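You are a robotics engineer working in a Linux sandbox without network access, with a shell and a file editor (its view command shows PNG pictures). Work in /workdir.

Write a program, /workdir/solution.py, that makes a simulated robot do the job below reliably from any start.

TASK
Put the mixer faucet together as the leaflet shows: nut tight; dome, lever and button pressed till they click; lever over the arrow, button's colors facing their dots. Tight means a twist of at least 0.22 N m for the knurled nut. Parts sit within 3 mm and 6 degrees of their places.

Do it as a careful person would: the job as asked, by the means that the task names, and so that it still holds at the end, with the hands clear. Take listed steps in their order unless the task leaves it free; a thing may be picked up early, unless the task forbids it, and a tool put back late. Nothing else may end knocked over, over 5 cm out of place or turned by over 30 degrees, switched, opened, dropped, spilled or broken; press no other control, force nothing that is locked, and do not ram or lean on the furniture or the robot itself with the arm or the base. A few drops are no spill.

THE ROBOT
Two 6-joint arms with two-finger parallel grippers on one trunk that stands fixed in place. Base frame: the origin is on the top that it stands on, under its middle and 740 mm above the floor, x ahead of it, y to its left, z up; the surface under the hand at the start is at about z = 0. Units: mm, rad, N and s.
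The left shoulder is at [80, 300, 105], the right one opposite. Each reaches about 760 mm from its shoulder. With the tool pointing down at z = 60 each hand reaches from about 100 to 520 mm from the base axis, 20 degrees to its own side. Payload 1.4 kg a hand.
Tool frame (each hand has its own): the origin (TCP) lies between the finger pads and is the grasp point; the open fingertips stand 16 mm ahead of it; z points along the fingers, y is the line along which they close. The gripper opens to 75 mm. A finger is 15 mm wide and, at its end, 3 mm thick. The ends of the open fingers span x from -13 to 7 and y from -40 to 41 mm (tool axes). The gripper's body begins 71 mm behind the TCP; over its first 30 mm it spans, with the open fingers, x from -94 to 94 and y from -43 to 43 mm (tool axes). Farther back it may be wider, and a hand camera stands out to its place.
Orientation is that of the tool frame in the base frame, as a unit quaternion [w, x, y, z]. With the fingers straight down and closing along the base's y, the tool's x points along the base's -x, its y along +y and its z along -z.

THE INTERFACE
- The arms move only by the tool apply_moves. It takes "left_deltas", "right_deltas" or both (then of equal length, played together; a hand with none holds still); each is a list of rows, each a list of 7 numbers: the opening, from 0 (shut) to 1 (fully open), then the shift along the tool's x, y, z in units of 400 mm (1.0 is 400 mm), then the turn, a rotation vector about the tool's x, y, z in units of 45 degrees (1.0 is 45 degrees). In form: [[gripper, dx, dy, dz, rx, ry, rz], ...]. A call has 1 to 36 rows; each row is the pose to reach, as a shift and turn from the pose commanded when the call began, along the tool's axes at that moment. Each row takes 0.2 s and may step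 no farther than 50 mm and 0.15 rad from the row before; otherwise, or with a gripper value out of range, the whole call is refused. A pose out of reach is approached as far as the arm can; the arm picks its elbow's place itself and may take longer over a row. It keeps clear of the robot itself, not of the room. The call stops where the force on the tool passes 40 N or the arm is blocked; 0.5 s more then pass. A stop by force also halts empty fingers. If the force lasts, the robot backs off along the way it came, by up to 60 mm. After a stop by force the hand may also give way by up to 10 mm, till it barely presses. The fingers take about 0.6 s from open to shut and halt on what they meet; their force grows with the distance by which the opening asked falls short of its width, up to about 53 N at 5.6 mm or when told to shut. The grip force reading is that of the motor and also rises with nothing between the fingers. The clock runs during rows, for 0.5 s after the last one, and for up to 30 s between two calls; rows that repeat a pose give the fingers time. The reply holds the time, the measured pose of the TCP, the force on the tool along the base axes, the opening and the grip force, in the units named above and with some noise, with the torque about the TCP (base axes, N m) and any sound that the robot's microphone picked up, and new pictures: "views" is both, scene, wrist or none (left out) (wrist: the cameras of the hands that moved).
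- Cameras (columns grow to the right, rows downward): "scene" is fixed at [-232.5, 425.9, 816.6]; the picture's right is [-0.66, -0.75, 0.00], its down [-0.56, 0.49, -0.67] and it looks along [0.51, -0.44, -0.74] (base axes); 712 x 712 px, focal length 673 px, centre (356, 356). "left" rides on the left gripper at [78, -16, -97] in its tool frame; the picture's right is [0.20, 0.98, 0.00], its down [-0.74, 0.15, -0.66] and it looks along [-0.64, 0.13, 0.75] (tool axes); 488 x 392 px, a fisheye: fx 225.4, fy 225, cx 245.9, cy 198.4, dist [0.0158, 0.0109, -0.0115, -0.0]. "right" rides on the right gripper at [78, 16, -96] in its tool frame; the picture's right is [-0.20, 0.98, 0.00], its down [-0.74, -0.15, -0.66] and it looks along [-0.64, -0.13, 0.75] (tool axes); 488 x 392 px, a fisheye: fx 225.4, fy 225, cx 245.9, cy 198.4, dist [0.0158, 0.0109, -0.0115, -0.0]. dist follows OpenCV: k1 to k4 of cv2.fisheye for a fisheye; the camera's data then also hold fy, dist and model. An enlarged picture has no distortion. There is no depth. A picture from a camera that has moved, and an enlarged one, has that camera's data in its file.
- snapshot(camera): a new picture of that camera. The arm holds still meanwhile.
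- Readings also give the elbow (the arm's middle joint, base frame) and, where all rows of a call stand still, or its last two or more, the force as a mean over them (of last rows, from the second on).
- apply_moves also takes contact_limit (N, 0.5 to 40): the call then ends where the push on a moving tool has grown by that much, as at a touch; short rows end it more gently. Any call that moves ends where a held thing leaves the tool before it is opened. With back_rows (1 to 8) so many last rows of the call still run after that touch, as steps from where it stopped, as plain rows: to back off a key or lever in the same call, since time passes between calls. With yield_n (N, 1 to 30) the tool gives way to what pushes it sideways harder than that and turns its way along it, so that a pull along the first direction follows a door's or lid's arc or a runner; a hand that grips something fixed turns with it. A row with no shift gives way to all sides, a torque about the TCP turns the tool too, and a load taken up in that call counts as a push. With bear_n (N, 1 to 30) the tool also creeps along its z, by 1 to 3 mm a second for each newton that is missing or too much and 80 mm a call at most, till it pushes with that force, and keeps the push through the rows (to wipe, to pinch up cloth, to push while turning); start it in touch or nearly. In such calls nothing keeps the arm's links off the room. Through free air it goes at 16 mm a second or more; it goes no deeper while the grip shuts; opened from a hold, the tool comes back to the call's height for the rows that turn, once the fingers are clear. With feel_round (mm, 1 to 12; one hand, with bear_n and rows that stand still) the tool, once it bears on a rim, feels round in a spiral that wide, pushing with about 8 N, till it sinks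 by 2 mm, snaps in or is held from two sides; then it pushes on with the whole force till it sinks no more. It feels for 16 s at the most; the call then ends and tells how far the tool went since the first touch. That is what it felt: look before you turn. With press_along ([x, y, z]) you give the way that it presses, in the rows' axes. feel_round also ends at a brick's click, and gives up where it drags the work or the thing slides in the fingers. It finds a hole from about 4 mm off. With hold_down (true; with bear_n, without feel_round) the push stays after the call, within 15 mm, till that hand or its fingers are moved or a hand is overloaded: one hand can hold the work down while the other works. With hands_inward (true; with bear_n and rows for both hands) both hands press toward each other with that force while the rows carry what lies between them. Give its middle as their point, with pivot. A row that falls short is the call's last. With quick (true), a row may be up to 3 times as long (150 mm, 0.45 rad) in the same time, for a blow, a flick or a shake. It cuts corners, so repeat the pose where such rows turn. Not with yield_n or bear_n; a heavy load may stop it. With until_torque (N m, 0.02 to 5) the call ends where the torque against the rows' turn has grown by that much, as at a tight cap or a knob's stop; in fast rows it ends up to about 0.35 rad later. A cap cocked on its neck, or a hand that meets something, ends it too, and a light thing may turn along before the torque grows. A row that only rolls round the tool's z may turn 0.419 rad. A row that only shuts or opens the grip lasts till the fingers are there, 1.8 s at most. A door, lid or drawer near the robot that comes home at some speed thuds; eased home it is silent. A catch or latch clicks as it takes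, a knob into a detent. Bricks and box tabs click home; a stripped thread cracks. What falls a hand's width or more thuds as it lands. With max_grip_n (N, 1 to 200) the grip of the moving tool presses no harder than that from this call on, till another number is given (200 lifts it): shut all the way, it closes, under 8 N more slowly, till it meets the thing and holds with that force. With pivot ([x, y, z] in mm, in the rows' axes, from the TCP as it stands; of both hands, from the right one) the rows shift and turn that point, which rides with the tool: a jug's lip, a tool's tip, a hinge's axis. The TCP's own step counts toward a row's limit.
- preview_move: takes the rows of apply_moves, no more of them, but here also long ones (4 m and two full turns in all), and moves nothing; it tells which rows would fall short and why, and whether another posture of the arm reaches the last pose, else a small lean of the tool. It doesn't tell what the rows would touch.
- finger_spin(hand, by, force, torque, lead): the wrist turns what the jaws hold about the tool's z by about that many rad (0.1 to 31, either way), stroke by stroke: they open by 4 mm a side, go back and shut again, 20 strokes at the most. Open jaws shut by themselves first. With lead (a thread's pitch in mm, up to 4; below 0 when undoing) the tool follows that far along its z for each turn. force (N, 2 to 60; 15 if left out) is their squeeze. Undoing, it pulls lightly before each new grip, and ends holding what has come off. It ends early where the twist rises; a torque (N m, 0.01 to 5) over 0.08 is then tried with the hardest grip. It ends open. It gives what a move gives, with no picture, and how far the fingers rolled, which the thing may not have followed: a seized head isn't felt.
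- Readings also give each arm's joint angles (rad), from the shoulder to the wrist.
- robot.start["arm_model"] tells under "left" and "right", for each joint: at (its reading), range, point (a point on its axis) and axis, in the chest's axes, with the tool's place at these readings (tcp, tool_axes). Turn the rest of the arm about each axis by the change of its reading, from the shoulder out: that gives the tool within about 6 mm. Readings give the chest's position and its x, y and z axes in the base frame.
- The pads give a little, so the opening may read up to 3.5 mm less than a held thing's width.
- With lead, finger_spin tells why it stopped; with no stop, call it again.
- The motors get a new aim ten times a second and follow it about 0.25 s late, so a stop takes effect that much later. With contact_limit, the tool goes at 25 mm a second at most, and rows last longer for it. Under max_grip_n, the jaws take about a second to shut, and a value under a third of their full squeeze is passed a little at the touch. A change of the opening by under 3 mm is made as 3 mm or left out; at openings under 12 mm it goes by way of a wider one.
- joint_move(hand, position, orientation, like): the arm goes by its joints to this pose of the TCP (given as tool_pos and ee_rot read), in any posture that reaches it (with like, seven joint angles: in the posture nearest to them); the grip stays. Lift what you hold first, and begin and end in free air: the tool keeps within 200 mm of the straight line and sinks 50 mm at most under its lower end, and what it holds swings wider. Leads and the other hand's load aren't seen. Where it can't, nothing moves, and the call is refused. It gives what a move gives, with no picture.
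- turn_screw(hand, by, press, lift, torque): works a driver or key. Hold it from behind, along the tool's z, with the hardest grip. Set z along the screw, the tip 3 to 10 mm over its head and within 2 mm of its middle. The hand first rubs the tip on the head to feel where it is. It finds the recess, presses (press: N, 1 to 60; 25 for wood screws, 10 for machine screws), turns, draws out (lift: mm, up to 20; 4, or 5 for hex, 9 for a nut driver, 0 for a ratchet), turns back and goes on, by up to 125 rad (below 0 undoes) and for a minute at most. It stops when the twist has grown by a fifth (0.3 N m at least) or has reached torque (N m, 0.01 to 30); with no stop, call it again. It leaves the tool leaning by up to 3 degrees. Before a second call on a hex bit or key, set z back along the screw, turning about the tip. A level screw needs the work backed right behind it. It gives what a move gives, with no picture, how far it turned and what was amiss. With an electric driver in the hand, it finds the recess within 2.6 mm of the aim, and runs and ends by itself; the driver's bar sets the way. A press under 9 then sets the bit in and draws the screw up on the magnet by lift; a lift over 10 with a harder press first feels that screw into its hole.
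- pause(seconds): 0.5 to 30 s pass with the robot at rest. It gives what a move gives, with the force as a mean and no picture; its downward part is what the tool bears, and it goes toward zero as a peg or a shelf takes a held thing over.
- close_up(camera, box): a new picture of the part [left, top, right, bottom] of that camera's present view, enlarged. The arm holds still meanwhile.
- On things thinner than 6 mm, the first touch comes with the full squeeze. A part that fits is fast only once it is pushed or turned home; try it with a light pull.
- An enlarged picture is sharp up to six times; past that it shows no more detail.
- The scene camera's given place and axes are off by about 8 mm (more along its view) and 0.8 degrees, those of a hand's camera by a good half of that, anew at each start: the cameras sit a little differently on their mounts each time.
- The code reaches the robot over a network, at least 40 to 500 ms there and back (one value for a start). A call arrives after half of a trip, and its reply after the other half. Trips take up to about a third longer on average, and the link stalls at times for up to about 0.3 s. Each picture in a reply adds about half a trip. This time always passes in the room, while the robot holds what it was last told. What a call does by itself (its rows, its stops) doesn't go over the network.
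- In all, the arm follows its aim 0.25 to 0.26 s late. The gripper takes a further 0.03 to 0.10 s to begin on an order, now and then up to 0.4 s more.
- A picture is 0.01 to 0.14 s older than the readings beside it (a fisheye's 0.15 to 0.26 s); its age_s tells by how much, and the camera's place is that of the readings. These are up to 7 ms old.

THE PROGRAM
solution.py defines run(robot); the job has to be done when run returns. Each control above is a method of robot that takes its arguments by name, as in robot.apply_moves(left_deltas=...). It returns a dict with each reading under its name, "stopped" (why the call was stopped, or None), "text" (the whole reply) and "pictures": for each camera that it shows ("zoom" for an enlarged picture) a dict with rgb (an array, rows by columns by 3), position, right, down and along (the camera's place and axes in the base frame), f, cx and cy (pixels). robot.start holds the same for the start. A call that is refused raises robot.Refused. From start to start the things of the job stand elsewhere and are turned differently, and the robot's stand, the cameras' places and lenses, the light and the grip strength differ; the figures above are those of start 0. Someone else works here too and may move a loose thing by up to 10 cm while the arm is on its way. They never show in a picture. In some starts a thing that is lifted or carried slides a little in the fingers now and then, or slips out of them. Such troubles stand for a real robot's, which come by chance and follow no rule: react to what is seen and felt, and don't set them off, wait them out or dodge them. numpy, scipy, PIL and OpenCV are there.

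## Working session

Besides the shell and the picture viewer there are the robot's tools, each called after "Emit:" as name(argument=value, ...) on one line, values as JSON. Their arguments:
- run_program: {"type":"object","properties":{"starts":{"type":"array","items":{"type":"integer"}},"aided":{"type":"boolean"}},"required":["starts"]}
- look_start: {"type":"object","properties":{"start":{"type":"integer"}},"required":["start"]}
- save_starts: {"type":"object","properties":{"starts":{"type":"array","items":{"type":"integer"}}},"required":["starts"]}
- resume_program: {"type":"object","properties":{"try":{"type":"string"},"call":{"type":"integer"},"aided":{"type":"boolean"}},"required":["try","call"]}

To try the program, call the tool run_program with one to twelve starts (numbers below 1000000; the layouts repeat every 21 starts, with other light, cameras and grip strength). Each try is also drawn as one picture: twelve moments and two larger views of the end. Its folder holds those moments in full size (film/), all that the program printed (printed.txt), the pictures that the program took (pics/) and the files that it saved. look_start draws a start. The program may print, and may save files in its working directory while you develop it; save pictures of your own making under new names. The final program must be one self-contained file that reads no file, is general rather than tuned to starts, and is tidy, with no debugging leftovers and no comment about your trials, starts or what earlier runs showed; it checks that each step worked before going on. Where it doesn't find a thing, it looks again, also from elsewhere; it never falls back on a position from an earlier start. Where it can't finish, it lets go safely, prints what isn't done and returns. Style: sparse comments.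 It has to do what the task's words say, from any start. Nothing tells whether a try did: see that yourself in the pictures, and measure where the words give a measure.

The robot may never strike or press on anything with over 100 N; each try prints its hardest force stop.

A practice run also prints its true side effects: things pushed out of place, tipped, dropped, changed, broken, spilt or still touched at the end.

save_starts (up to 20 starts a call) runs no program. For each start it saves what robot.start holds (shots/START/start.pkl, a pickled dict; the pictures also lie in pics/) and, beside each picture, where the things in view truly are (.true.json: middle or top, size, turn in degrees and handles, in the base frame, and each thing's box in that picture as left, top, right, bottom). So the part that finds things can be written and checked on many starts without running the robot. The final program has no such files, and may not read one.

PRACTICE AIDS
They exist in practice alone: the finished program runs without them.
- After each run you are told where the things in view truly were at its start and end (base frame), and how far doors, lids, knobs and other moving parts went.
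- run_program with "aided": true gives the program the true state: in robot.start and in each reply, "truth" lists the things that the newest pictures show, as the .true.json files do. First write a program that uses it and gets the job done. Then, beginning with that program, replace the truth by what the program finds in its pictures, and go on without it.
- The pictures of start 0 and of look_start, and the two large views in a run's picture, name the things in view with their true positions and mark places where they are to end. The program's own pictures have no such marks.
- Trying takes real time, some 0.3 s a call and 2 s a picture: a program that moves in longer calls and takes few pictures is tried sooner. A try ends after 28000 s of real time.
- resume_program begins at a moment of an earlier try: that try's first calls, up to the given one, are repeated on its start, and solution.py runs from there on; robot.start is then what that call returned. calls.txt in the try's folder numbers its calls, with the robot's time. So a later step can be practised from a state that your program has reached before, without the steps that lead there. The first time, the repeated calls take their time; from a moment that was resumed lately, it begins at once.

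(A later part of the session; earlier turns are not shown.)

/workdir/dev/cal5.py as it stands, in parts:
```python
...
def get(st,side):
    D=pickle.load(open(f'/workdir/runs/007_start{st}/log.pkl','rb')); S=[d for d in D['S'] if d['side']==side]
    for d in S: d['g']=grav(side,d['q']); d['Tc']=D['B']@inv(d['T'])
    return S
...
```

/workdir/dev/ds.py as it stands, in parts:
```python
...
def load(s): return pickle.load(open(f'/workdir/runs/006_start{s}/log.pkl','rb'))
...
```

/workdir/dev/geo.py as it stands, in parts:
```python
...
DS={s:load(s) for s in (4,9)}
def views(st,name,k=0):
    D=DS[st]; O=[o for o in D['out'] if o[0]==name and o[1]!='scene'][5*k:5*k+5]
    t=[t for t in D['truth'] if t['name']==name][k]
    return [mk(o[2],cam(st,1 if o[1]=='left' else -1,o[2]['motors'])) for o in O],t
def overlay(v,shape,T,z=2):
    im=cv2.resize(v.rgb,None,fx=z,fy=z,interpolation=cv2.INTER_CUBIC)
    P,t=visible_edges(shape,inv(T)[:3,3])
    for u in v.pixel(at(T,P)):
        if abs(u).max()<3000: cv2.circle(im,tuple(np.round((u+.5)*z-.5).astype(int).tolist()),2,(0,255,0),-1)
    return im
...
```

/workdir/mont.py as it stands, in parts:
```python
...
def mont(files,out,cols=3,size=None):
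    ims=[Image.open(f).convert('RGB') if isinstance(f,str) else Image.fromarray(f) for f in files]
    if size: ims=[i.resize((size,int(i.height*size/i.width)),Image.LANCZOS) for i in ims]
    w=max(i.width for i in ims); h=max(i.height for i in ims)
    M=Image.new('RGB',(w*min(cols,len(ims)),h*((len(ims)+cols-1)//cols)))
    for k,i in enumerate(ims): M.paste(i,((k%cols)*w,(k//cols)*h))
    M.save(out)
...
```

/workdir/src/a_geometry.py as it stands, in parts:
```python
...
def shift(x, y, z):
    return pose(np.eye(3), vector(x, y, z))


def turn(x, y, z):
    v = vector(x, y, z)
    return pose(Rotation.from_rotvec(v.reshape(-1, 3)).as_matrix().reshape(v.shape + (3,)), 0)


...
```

View /workdir/pics/m.png

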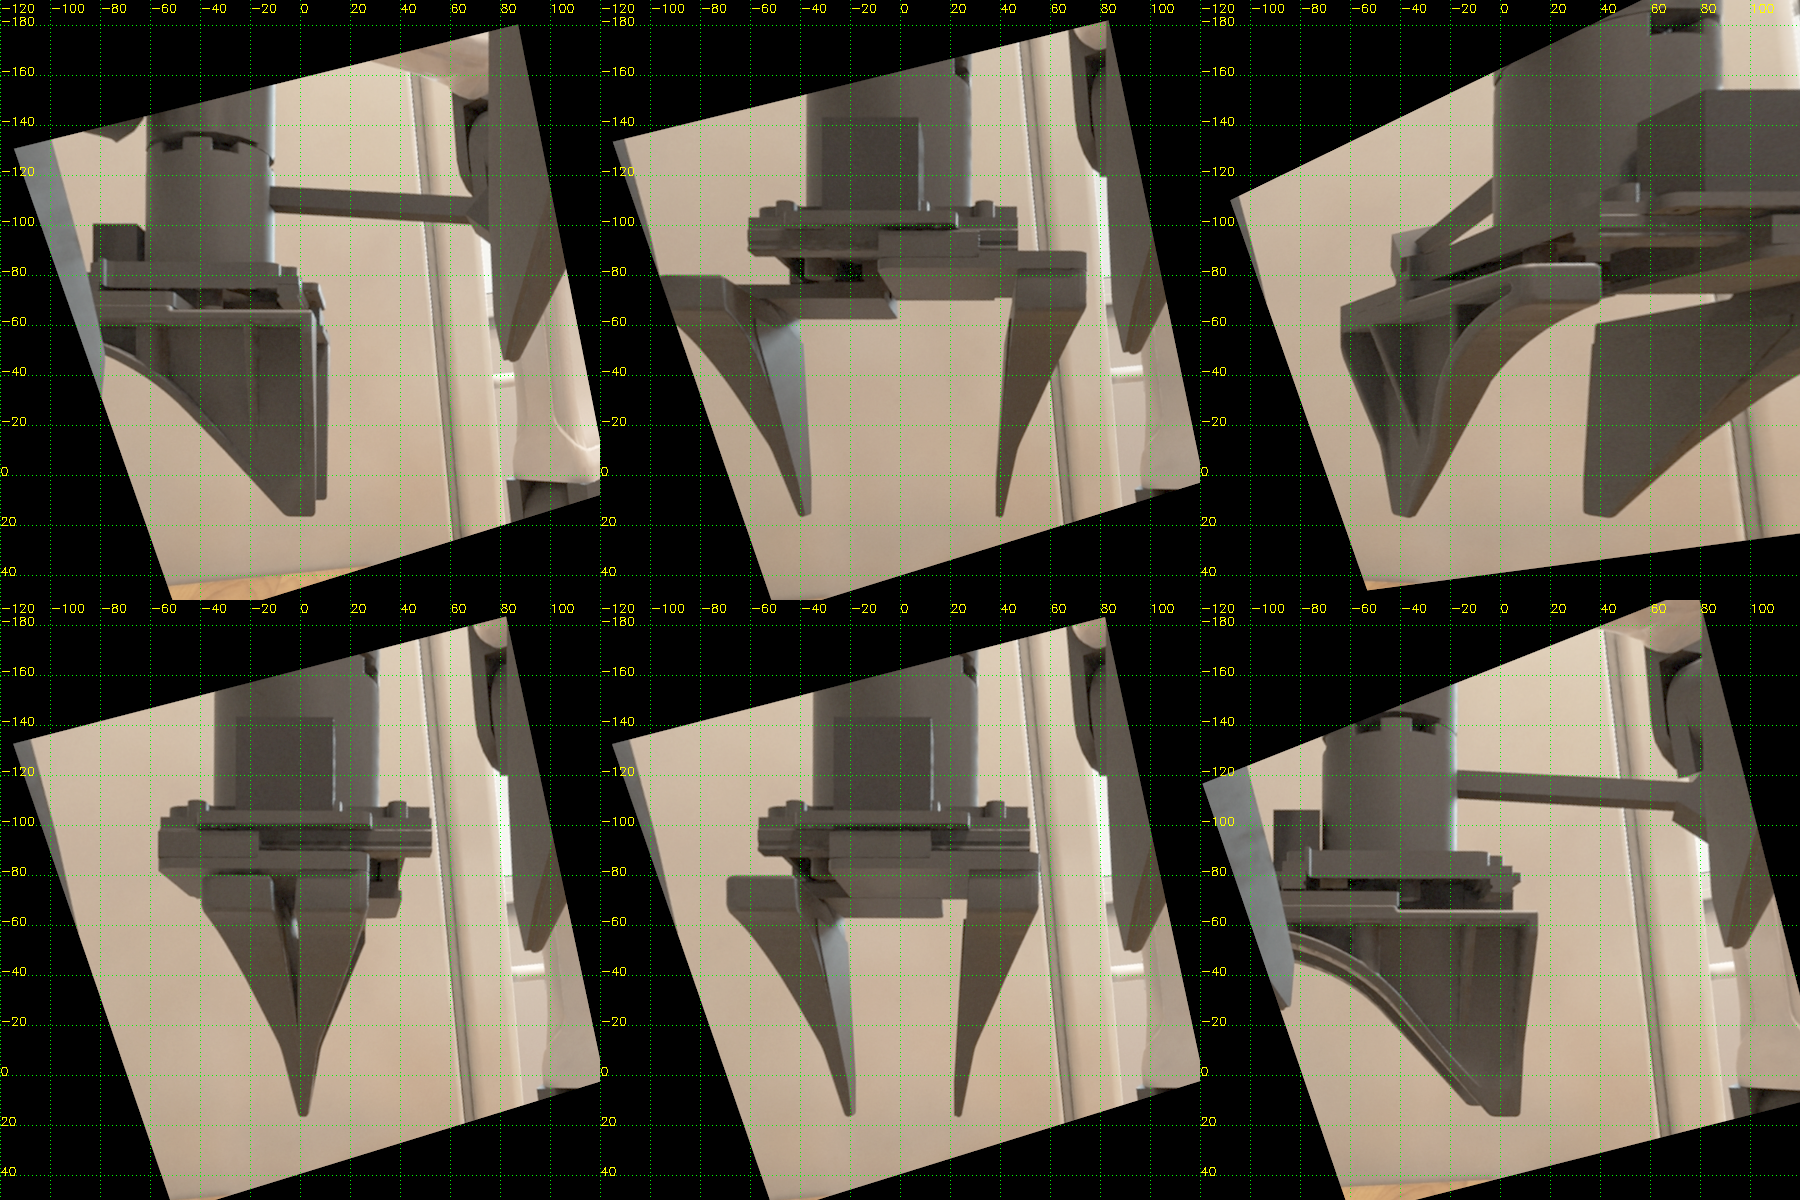

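```bash
cd /workdir/dev; cat > lay.py <<'E'
import json,glob,numpy as np
np.set_printoptions(precision=0,suppress=True,linewidth=200)
for s in range(20):
    T={}
    for f in glob.glob(f'../shots/{s}/pics/*.true.json'):
        d=json.load(open(f)); d=d if isinstance(d,list) else d.get('things',d)
        for t in d: T[(t['name'],tuple(t['centre']))]=t
    T=list(T.values()); b=[t for t in T if t['name']=='faucet block']
    if not b: print(s,'no block'); continue
    b=np.array(b[0]['centre']); o=f'{s} B{b[:2]} '
    for t in sorted(T,key=lambda t:t['name']):
        c=np.array(t['centre'])-b
        if t['name']=='leaflet':
            a=np.radians(t['yaw']); u=np.array([np.cos(a),np.sin(a)]); v=np.array([-u[1],u[0]]); o+=f"LEAF{c[:2]-96*v+210*u}{c[:2]-96*v-210*u} "
        elif t['name']!='faucet block': o+=f"{t['name'][:2]}{c[:2]}"+(f"y{t['yaw']:.0f}t{t['tilt']} " if t['name'][:2] in('sw','fa') else ' ')
    print(o)
E
python3 lay.py; cat > g5.py <<'E'
from geo import *
I=[]
for st,name,i,tr in ((4,'swivel spout',4,0),(4,'swivel spout',0,0),(9,'swivel spout',0,0),(9,'faucet lever',4,1),(9,'faucet lever',2,1),(4,'glide ring',0,0)):
    v=views(st,name)[0][i]; t=[t for t in DS[st]['truth'] if t['name']=='parts tray'][tr]; W=shift(*t['centre'][:2],0)@turn(0,0,rad(t['yaw']+90))
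    sh=[Box([-85,-135,0],[-82,135,12]),Box([82,-135,0],[85,135,12]),Box([-85,-135,0],[85,-132,12]),Box([-85,132,0],[85,135,12])]
    if tr==0: sh+=[Box([-42+s*10-3,y-30,4],[-42+s*10+3,y+30,13]) for y in (0,88) for s in (-1,1)]+[Box([34,78,4],[50,94,74])]
    else: sh+=[Box([-52,-94,4],[-32,-86,23])]
    I.append(overlay(v,sh,inv(v.camera)@W))
mont(I,'../pics/m.png',3,650)
E
python3 g5.py
```

```text
0 B[315. -13.] do[  52. -385.] fa[ -62. -401.]y70t11 fo[-38. 231.] gl[-40. 407.] gl[-46. 320.] ho[ -16. -332.] kn[  55. -297.] LEAF[ 199. -233.][126. 180.] pa[ -4. 317.] pa[  13. -296.] sw[ 39. 329.]y176t0 va[  37. -223.] 
1 B[ 315. -113.] do[  47. -373.] fa[ -72. -337.]y55t2 fo[-39. 207.] gl[-42. 383.] gl[-40. 295.] ho[ -68. -409.] kn[  60. -269.] LEAF[ 180. -300.][143. 119.] pa[  2. 296.] pa[   5. -285.] sw[ 44. 313.]y-179t0 va[  17. -189.] 
2 B[ 315. -163.] do[  39. -360.] fa[ -57. -284.]y-23t8 fo[-21. 240.] gl[-27. 416.] gl[-158.  469.] ho[-124. -287.] kn[  42. -272.] pa[ 18. 330.] pa[   0. -271.] sw[ 70. 313.]y-81t30 va[  24. -160.] 
3 B[ 315. -113.] do[  58. -376.] fa[ -37. -338.]y0t0 fo[-68. 473.] gl[-54. 350.] gl[-61. 262.] ho[ -89. -334.] kn[  24. -281.] LEAF[ 153. -160.][145. 260.] pa[-19. 259.] pa[   5. -285.] sw[ 59. 345.]y155t32 va[   6. -182.] 
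4 B[315.  87.] do[  53. -373.] fa[ -80. -224.]y-125t17 fo[-138.  309.] gl[-21. 348.] gl[-23. 260.] ho[-204. -267.] kn[  48. -285.] LEAF[ 131. -147.][131. 273.] pa[ 19. 259.] pa[   6. -288.] sw[ 61. 273.]y178t0 va[  18. -203.] 
5 B[315. -13.] do[  61. -387.] fa[ -42. -358.]y-70t10 gl[-21. 393.] gl[-22. 305.] ho[-142. -214.] kn[  42. -264.] LEAF[ 187. -300.][107. 112.] pa[ 20. 305.] pa[   5. -285.] sw[ 62. 320.]y180t0 va[ -13. -176.] 
6 B[ 315. -113.] do[  64. -375.] fa[ -69. -368.]y76t2 fo[-194.  204.] gl[-22. 396.] gl[-22. 308.] ho[-120. -270.] kn[  59. -287.] LEAF[ 144. -143.][152. 277.] pa[ 20. 309.] pa[  17. -289.] sw[126. 402.]y123t80 va[   1. -209.] 
7 B[ 315. -113.] do[  27. -357.] fa[ -92. -301.]y59t11 fo[-145.  197.] gl[-37. 373.] gl[-37. 285.] ho[ -78. -376.] kn[  31. -270.] pa[  5. 285.] pa[ -11. -268.] sw[ 82. 357.]y-40t29 va[   6. -186.] 
8 B[315.  87.] do[  71. -405.] fa[ -29. -358.]y2t0 fo[-167.  392.] gl[-18. 396.] gl[-24. 309.] ho[ -60. -247.] kn[  54. -303.] LEAF[ 131. -252.][153. 168.] pa[  12. -304.] pa[ 18. 306.] pa[115. 323.] sw[ 61. 318.]y176t0 va[  23. -238.] 
9 B[ 315. -113.] do[  47. -373.] fa[ -37. -338.]y0t0 fo[-90. 469.] gl[-37. 373.] gl[-37. 285.] ho[-117. -261.] kn[  47. -285.] pa[  5. 285.] pa[   5. -285.] sw[ 49. 197.]y1t32 va[  22. -209.] 
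10 B[ 315. -113.] do[   7. -359.] fa[ -86. -337.]y23t7 fo[-178.  312.] gl[-37. 373.] gl[-37. 285.] ho[ -19. -187.] kn[   4. -264.] LEAF[ 139. -271.][161. 149.] pa[  5. 285.] pa[  10. -285.] sw[ 26. 165.]y65t32 va[  57. -200.] 
11 B[ 315. -163.] do[  54. -424.] fa[-139. -394.]y7t14 fo[-124.  401.] gl[-33. 348.] gl[-32. 260.] ho[ -88. -268.] kn[  59. -336.] LEAF[134. -93.][171. 326.] pa[  17. -333.] pa[ 10. 261.] sw[ 52. 277.]y-179t0 va[  22. -252.] 
12 B[ 315. -113.] do[  80. -405.] fa[ -52. -405.]y-33t17 fo[-154.  210.] gl[-18. 363.] gl[-21. 275.] ho[ -55. -321.] kn[  62. -319.] LEAF[ 153. -212.][167. 208.] pa[ 21. 274.] pa[  21. -328.] sw[ 63. 287.]y178t0 va[  24. -251.] 
13 B[ 315. -113.] do[  36. -371.] fa[ -63. -268.]y-106t12 fo[-202.  189.] gl[-18. 365.] gl[-23. 277.] ho[ -77. -342.] kn[  36. -283.] LEAF[ 174. -201.][145. 218.] pa[ 19. 275.] pa[  -6. -283.] sw[ 62. 288.]y177t0 va[  -5. -200.] 
14 B[315.  87.] do[  55. -402.] fa[-193. -178.]y-140t14 fo[-109.  307.] gl[-56. 382.] gl[-30. 298.] ho[-173. -265.] kn[  55. -298.] LEAF[ 177. -184.][148. 235.] pa[ 10. 311.] pa[  13. -295.] sw[ 65. 335.]y-171t31 va[  -1. -248.] 
15 B[ 315. -113.] do[  81. -407.] fa[ -15. -383.]y8t0 fo[-127.  353.] gl[-17. 349.] gl[-24. 261.] ho[-117. -234.] kn[  61. -319.] LEAF[ 157. -215.][165. 205.] pa[ 18. 258.] pa[  19. -325.] sw[ 61. 270.]y175t0 va[  11. -229.] 
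16 B[265. -63.] do[  33. -356.] fa[ -99. -355.]y63t2 fo[-106.  210.] gl[-43. 376.] gl[-38. 288.] ho[ -24. -252.] kn[  41. -282.] LEAF[ 111. -113.][169. 303.] pa[  4. 290.] pa[  -1. -278.] sw[ 46. 315.]y-178t0 va[  36. -200.] 
17 B[ 315. -113.] do[  58. -386.] fa[ -57. -373.]y-155t10 fo[-184.  337.] gl[-20. 359.] gl[-23. 271.] ho[-101. -239.] kn[  61. -298.] LEAF[ 156. -259.][142. 161.] pa[  19. -297.] pa[ 19. 270.] sw[ 67. 216.]y8t27 va[  16. -196.] 
18 B[ 315. -113.] do[  47. -373.] fa[-103. -307.]y96t8 fo[-131.  242.] gl[-34. 325.] gl[-29. 237.] ho[ -64. -429.] kn[  47. -285.] LEAF[ 121. -126.][179. 290.] pa[   5. -285.] pa[ 12. 240.] sw[ 54. 258.]y-177t0 va[  13. -170.] 
19 B[ 315. -113.] do[  56. -350.] fa[ -25. -339.]y24t0 fo[-168.  184.] gl[-34. 383.] gl[-31. 295.] ho[ -88. -232.] kn[  63. -262.] LEAF[132. -91.][118. 329.] pa[  21. -259.] pa[ 11. 296.] sw[ 52. 313.]y-178t0 va[  21. -182.] 
```

View /workdir/pics/m.png

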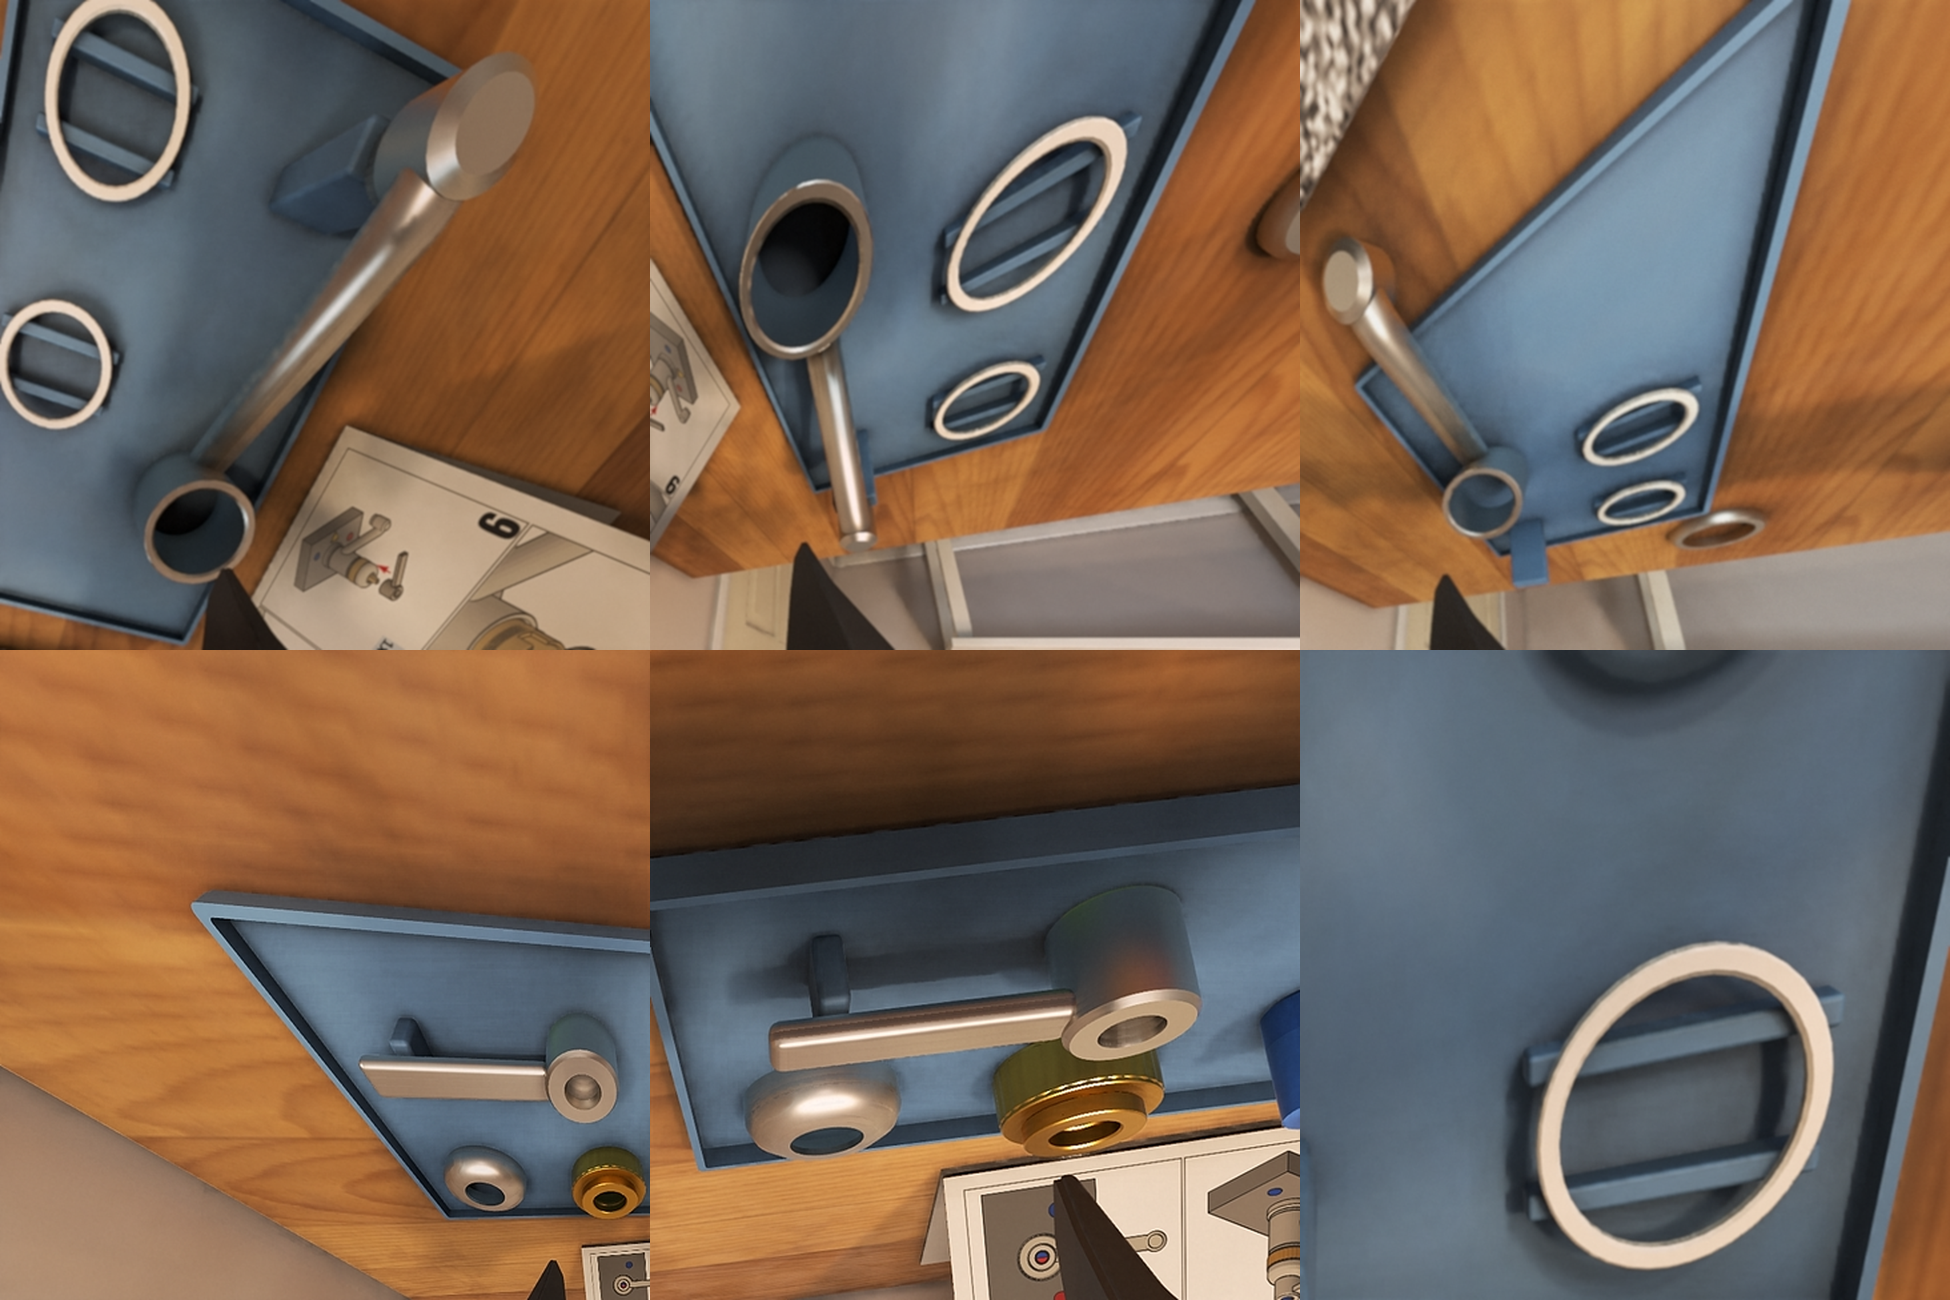

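```bash
cd /workdir; ls; ls src dev runs; cat src/a_geometry.py src/b_shapes.py
```

```text
dev
mont.py
pics
runs
shots
solution.py
src
start0
survey.py
dev:
__pycache__
base.py
blk0.py
build.py
cal1.py
cal2.py
cal3.pkl
cal3.py
cal4.py
cal5.py
cal6.pkl
cal6.py
cal_004_start0.pkl
cal_004_start18.pkl
ds.py
exp1.py
exp2.py
exp3.py
exp4.py
exp5.py
exp6.py
fr.py
g1.py
g2.py
g3.py
g4.py
g5.py
geo.py
h1.py
kin.py
kin0.py
lay.py
sol.py
vis.py

runs:
002_start0
003_start9
004_start0
004_start18
005_start4
006_start4
006_start9
007_start0
007_start4
007_start9
008_start0
009_start0

src:
a_geometry.py
b_shapes.py
c_vision.py
d_arm.py
"""Assembles the mixer faucet. Units: mm, rad, N. Poses are 4x4 matrices."""
import itertools

import cv2
import numpy as np
from scipy.optimize import least_squares
from scipy.spatial.transform import Rotation

rad = np.radians
norm = np.linalg.norm
inv = np.linalg.inv
UP = np.array([0.0, 0.0, 1.0])


class Trouble(Exception):
    """A step did not work."""


# ---------------------------------------------------------------- geometry

def pose(R, p):
    T = np.zeros(np.broadcast_shapes(np.shape(R)[:-2], np.shape(p)[:-1]) + (4, 4))
    T[..., :3, :3], T[..., :3, 3], T[..., 3, 3] = R, p, 1
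    return T


def vector(*parts):
    return np.stack(np.broadcast_arrays(*parts), -1).astype(float)


def shift(x, y, z):
    return pose(np.eye(3), vector(x, y, z))


def turn(x, y, z):
    v = vector(x, y, z)
    return pose(Rotation.from_rotvec(v.reshape(-1, 3)).as_matrix().reshape(v.shape + (3,)), 0)


def twist(x):
    return shift(*x[3:6]) @ turn(*x[:3])


def at(T, P):
    """Points moved by a pose, or by each of a stack of poses."""
    origin = T[..., :3, 3]
    return np.asarray(P) @ T[..., :3, :3].swapaxes(-1, -2) + (origin[..., None, :] if np.ndim(P) > 1 else origin)


def rotvec(T):
    return Rotation.from_matrix(T[..., :3, :3].reshape(-1, 3, 3)).as_rotvec().reshape(T.shape[:-2] + (3,))


def unit(v):
    return np.asarray(v, float) / np.maximum(norm(v, axis=-1, keepdims=True), 1e-12)


def wrap(a):
    return (a + np.pi) % (2 * np.pi) - np.pi


def heading(T):
    return np.arctan2(T[..., 1, 0], T[..., 0, 0])


def tilt(T):
    return np.arccos(np.clip(T[..., 2, 2], -1, 1))


def about(point, T):
    return shift(*point) @ T @ shift(*-np.asarray(point))


def between(A, B, step=30.0, angle=0.1):
    """Poses along the straight way from A to B, without A."""
    D = inv(A) @ B
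    v = rotvec(D)
    n = int(max(norm(D[:3, 3]) / step, norm(v) / angle)) + 1
    return A @ twist(np.outer(np.r_[v, D[:3, 3]], np.arange(1, n + 1) / n))


def leaning(azimuth, lean):
    """Tool axes with level jaws, the fingers leaning from straight down toward the azimuth."""
    return turn(0, 0, azimuth) @ turn(0, np.pi - lean, 0)


def circle(r, z, centre=(0, 0), step=2.0):
    a = np.linspace(0, 2 * np.pi, max(20, int(2 * np.pi * r / step)), endpoint=False)
    return (np.c_[centre[0] + r * np.cos(a), centre[1] + r * np.sin(a), z + 0 * a],
            np.c_[-np.sin(a), np.cos(a), 0 * a])


def segment(a, b, step=2.0):
    a, b = np.array(a, float), np.array(b, float)
    n = max(1, int(norm(b - a) / step))
    return a + (b - a) * ((np.arange(n) + 0.5) / n)[:, None], np.tile(unit(b - a), (n, 1))


def join(curves):
    curves = [(np.zeros((0, 3)), np.zeros((0, 3)))] + list(curves)
    return np.vstack([c[0] for c in curves]), np.vstack([c[1] for c in curves])


class Lathe:
    """A turned solid. The outline runs up the outside and down the inside; rims index its sharp corners."""

    def __init__(self, outline, rims=(), frame=np.eye(4), step=2.0):
        self.outline, self.rims, self.frame, self.step = np.array(outline, float), rims, frame, step
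        self.inward = inv(frame)
        self.circles = [circle(r, z, step=step) for r, z in self.outline]
        self.low = self.outline[:, 1].min() - 10
        width, height = ((self.outline.max(0) - [0, self.low] + 10) * 5).astype(int)
        solid = np.zeros((height, width), np.uint8)
        cv2.fillPoly(solid, [np.round((self.outline - [0, self.low]) * 5).astype(np.int32)], 1)
        inner = np.maximum(cv2.distanceTransform(solid, cv2.DIST_L2, 5) - 1, 0)
        self.field = (cv2.distanceTransform(1 - solid, cv2.DIST_L2, 5) - inner) / 5

    def distance(self, P):
        Q = at(self.inward, P)
        r, z = np.hypot(Q[..., 0], Q[..., 1]) * 5, (Q[..., 2] - self.low) * 5
        i, j = np.clip(z, 0, self.field.shape[0] - 1), np.minimum(r, self.field.shape[1] - 1)
        return self.field[(i + 0.5).astype(int), (j + 0.5).astype(int)] + np.hypot(z - i, r - j) / 5

    def edges(self, eye):
        e = at(self.inward, eye)
        sides = np.roll(self.outline, -1, 0) - self.outline
        curves = []
        for i, ((r, z), (dr, dz), (P, t)) in enumerate(zip(self.outline, sides, self.circles)):
            if r > 0 and self.rims:
                out = P[:, :2] @ e[:2] / r - r
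                before, after = (side[1] * out > side[0] * (e[2] - z) for side in (sides[i - 1], sides[i]))
                convex = sides[i - 1, 0] * dz > sides[i - 1, 1] * dr
                keep = before | after if i in self.rims else (before != after) & convex
                curves.append((P[keep], t[keep]))
            c = (r + (e[2] - z) * dr / dz) / max(np.hypot(e[0], e[1]), 1e-6) if dz > 0.5 else 1
            if abs(c) < 1:
                for a in np.arctan2(e[1], e[0]) + np.arccos(c) * np.array([1, -1]):
                    u = np.array([np.cos(a), np.sin(a)])
                    curves.append(segment([*(r * u), z], [*((r + dr) * u), z + dz], self.step))
        P, t = join(curves)
        return at(self.frame, P), t @ self.frame[:3, :3].T


class Box:
    def __init__(self, low, high, frame=np.eye(4), step=2.0):
        self.middle, self.half = np.add(high, low) / 2, np.subtract(high, low) / 2
        self.inward = inv(frame)
        corners = [np.where([i & 1, i & 2, i & 4], high, low) for i in range(8)]
        P, t = join(segment(corners[i], corners[i | b], step) for i in range(8) for b in (1, 2, 4) if not i & b)
        self.lines = at(frame, P), t @ frame[:3, :3].T

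    def distance(self, P):
        d = abs(at(self.inward, P) - self.middle) - self.half
        return norm(np.maximum(d, 0), axis=-1) + np.minimum(d.max(-1), 0)

    def edges(self, eye):
        return self.lines


class Lines:
    """Edges with no solid behind them."""

    def __init__(self, *curves):
        self.lines = join(curves)

    def distance(self, P):
        return np.full(P.shape[:-1], 1e3)

    def edges(self, eye):
        return self.lines


def distance(shape, P):
    return np.min([piece.distance(P) for piece in shape], axis=0)


def hidden(shape, P, eye):
    rays = P[:, None] + unit(eye - P)[:, None] * np.cumsum(np.linspace(0.5, 4, 45))[:, None]
    return distance(shape, rays).min(1) < -0.25


def visible_edges(shape, eye):
    P, t = join(piece.edges(eye) for piece in shape)
    seen = ~hidden(shape, P, eye)
    return P[seen], t[seen]


# ---------------------------------------------------------------- the things

SLAB = 33.0
MARKS = np.array([[-20, 55, SLAB], [-20, -55, SLAB], [-45, 0, SLAB]])
ARROW = np.array([[-37, 12.9, SLAB], [-37, -12.9, SLAB], [-61, 0, SLAB]])
BODY = Lathe([(21.15, SLAB), (21.15, 108), (20, 119.5), (18.6, 121), (17.5, 118), (17.5, 85), (0, 85), (0, SLAB)], [0, 3])
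BLOCK = [Box([-65, -85, 0], [65, 85, SLAB], step=8), BODY,
         Lines(*(circle(8.9, SLAB, mark, 1.5) for mark in MARKS[:2]), *(segment(ARROW[i - 1], ARROW[i], 1.5) for i in range(3)))]
SLAB_CORNERS = np.array([[x, y, SLAB] for x in (-65, 65) for y in (-85, 85)])
```

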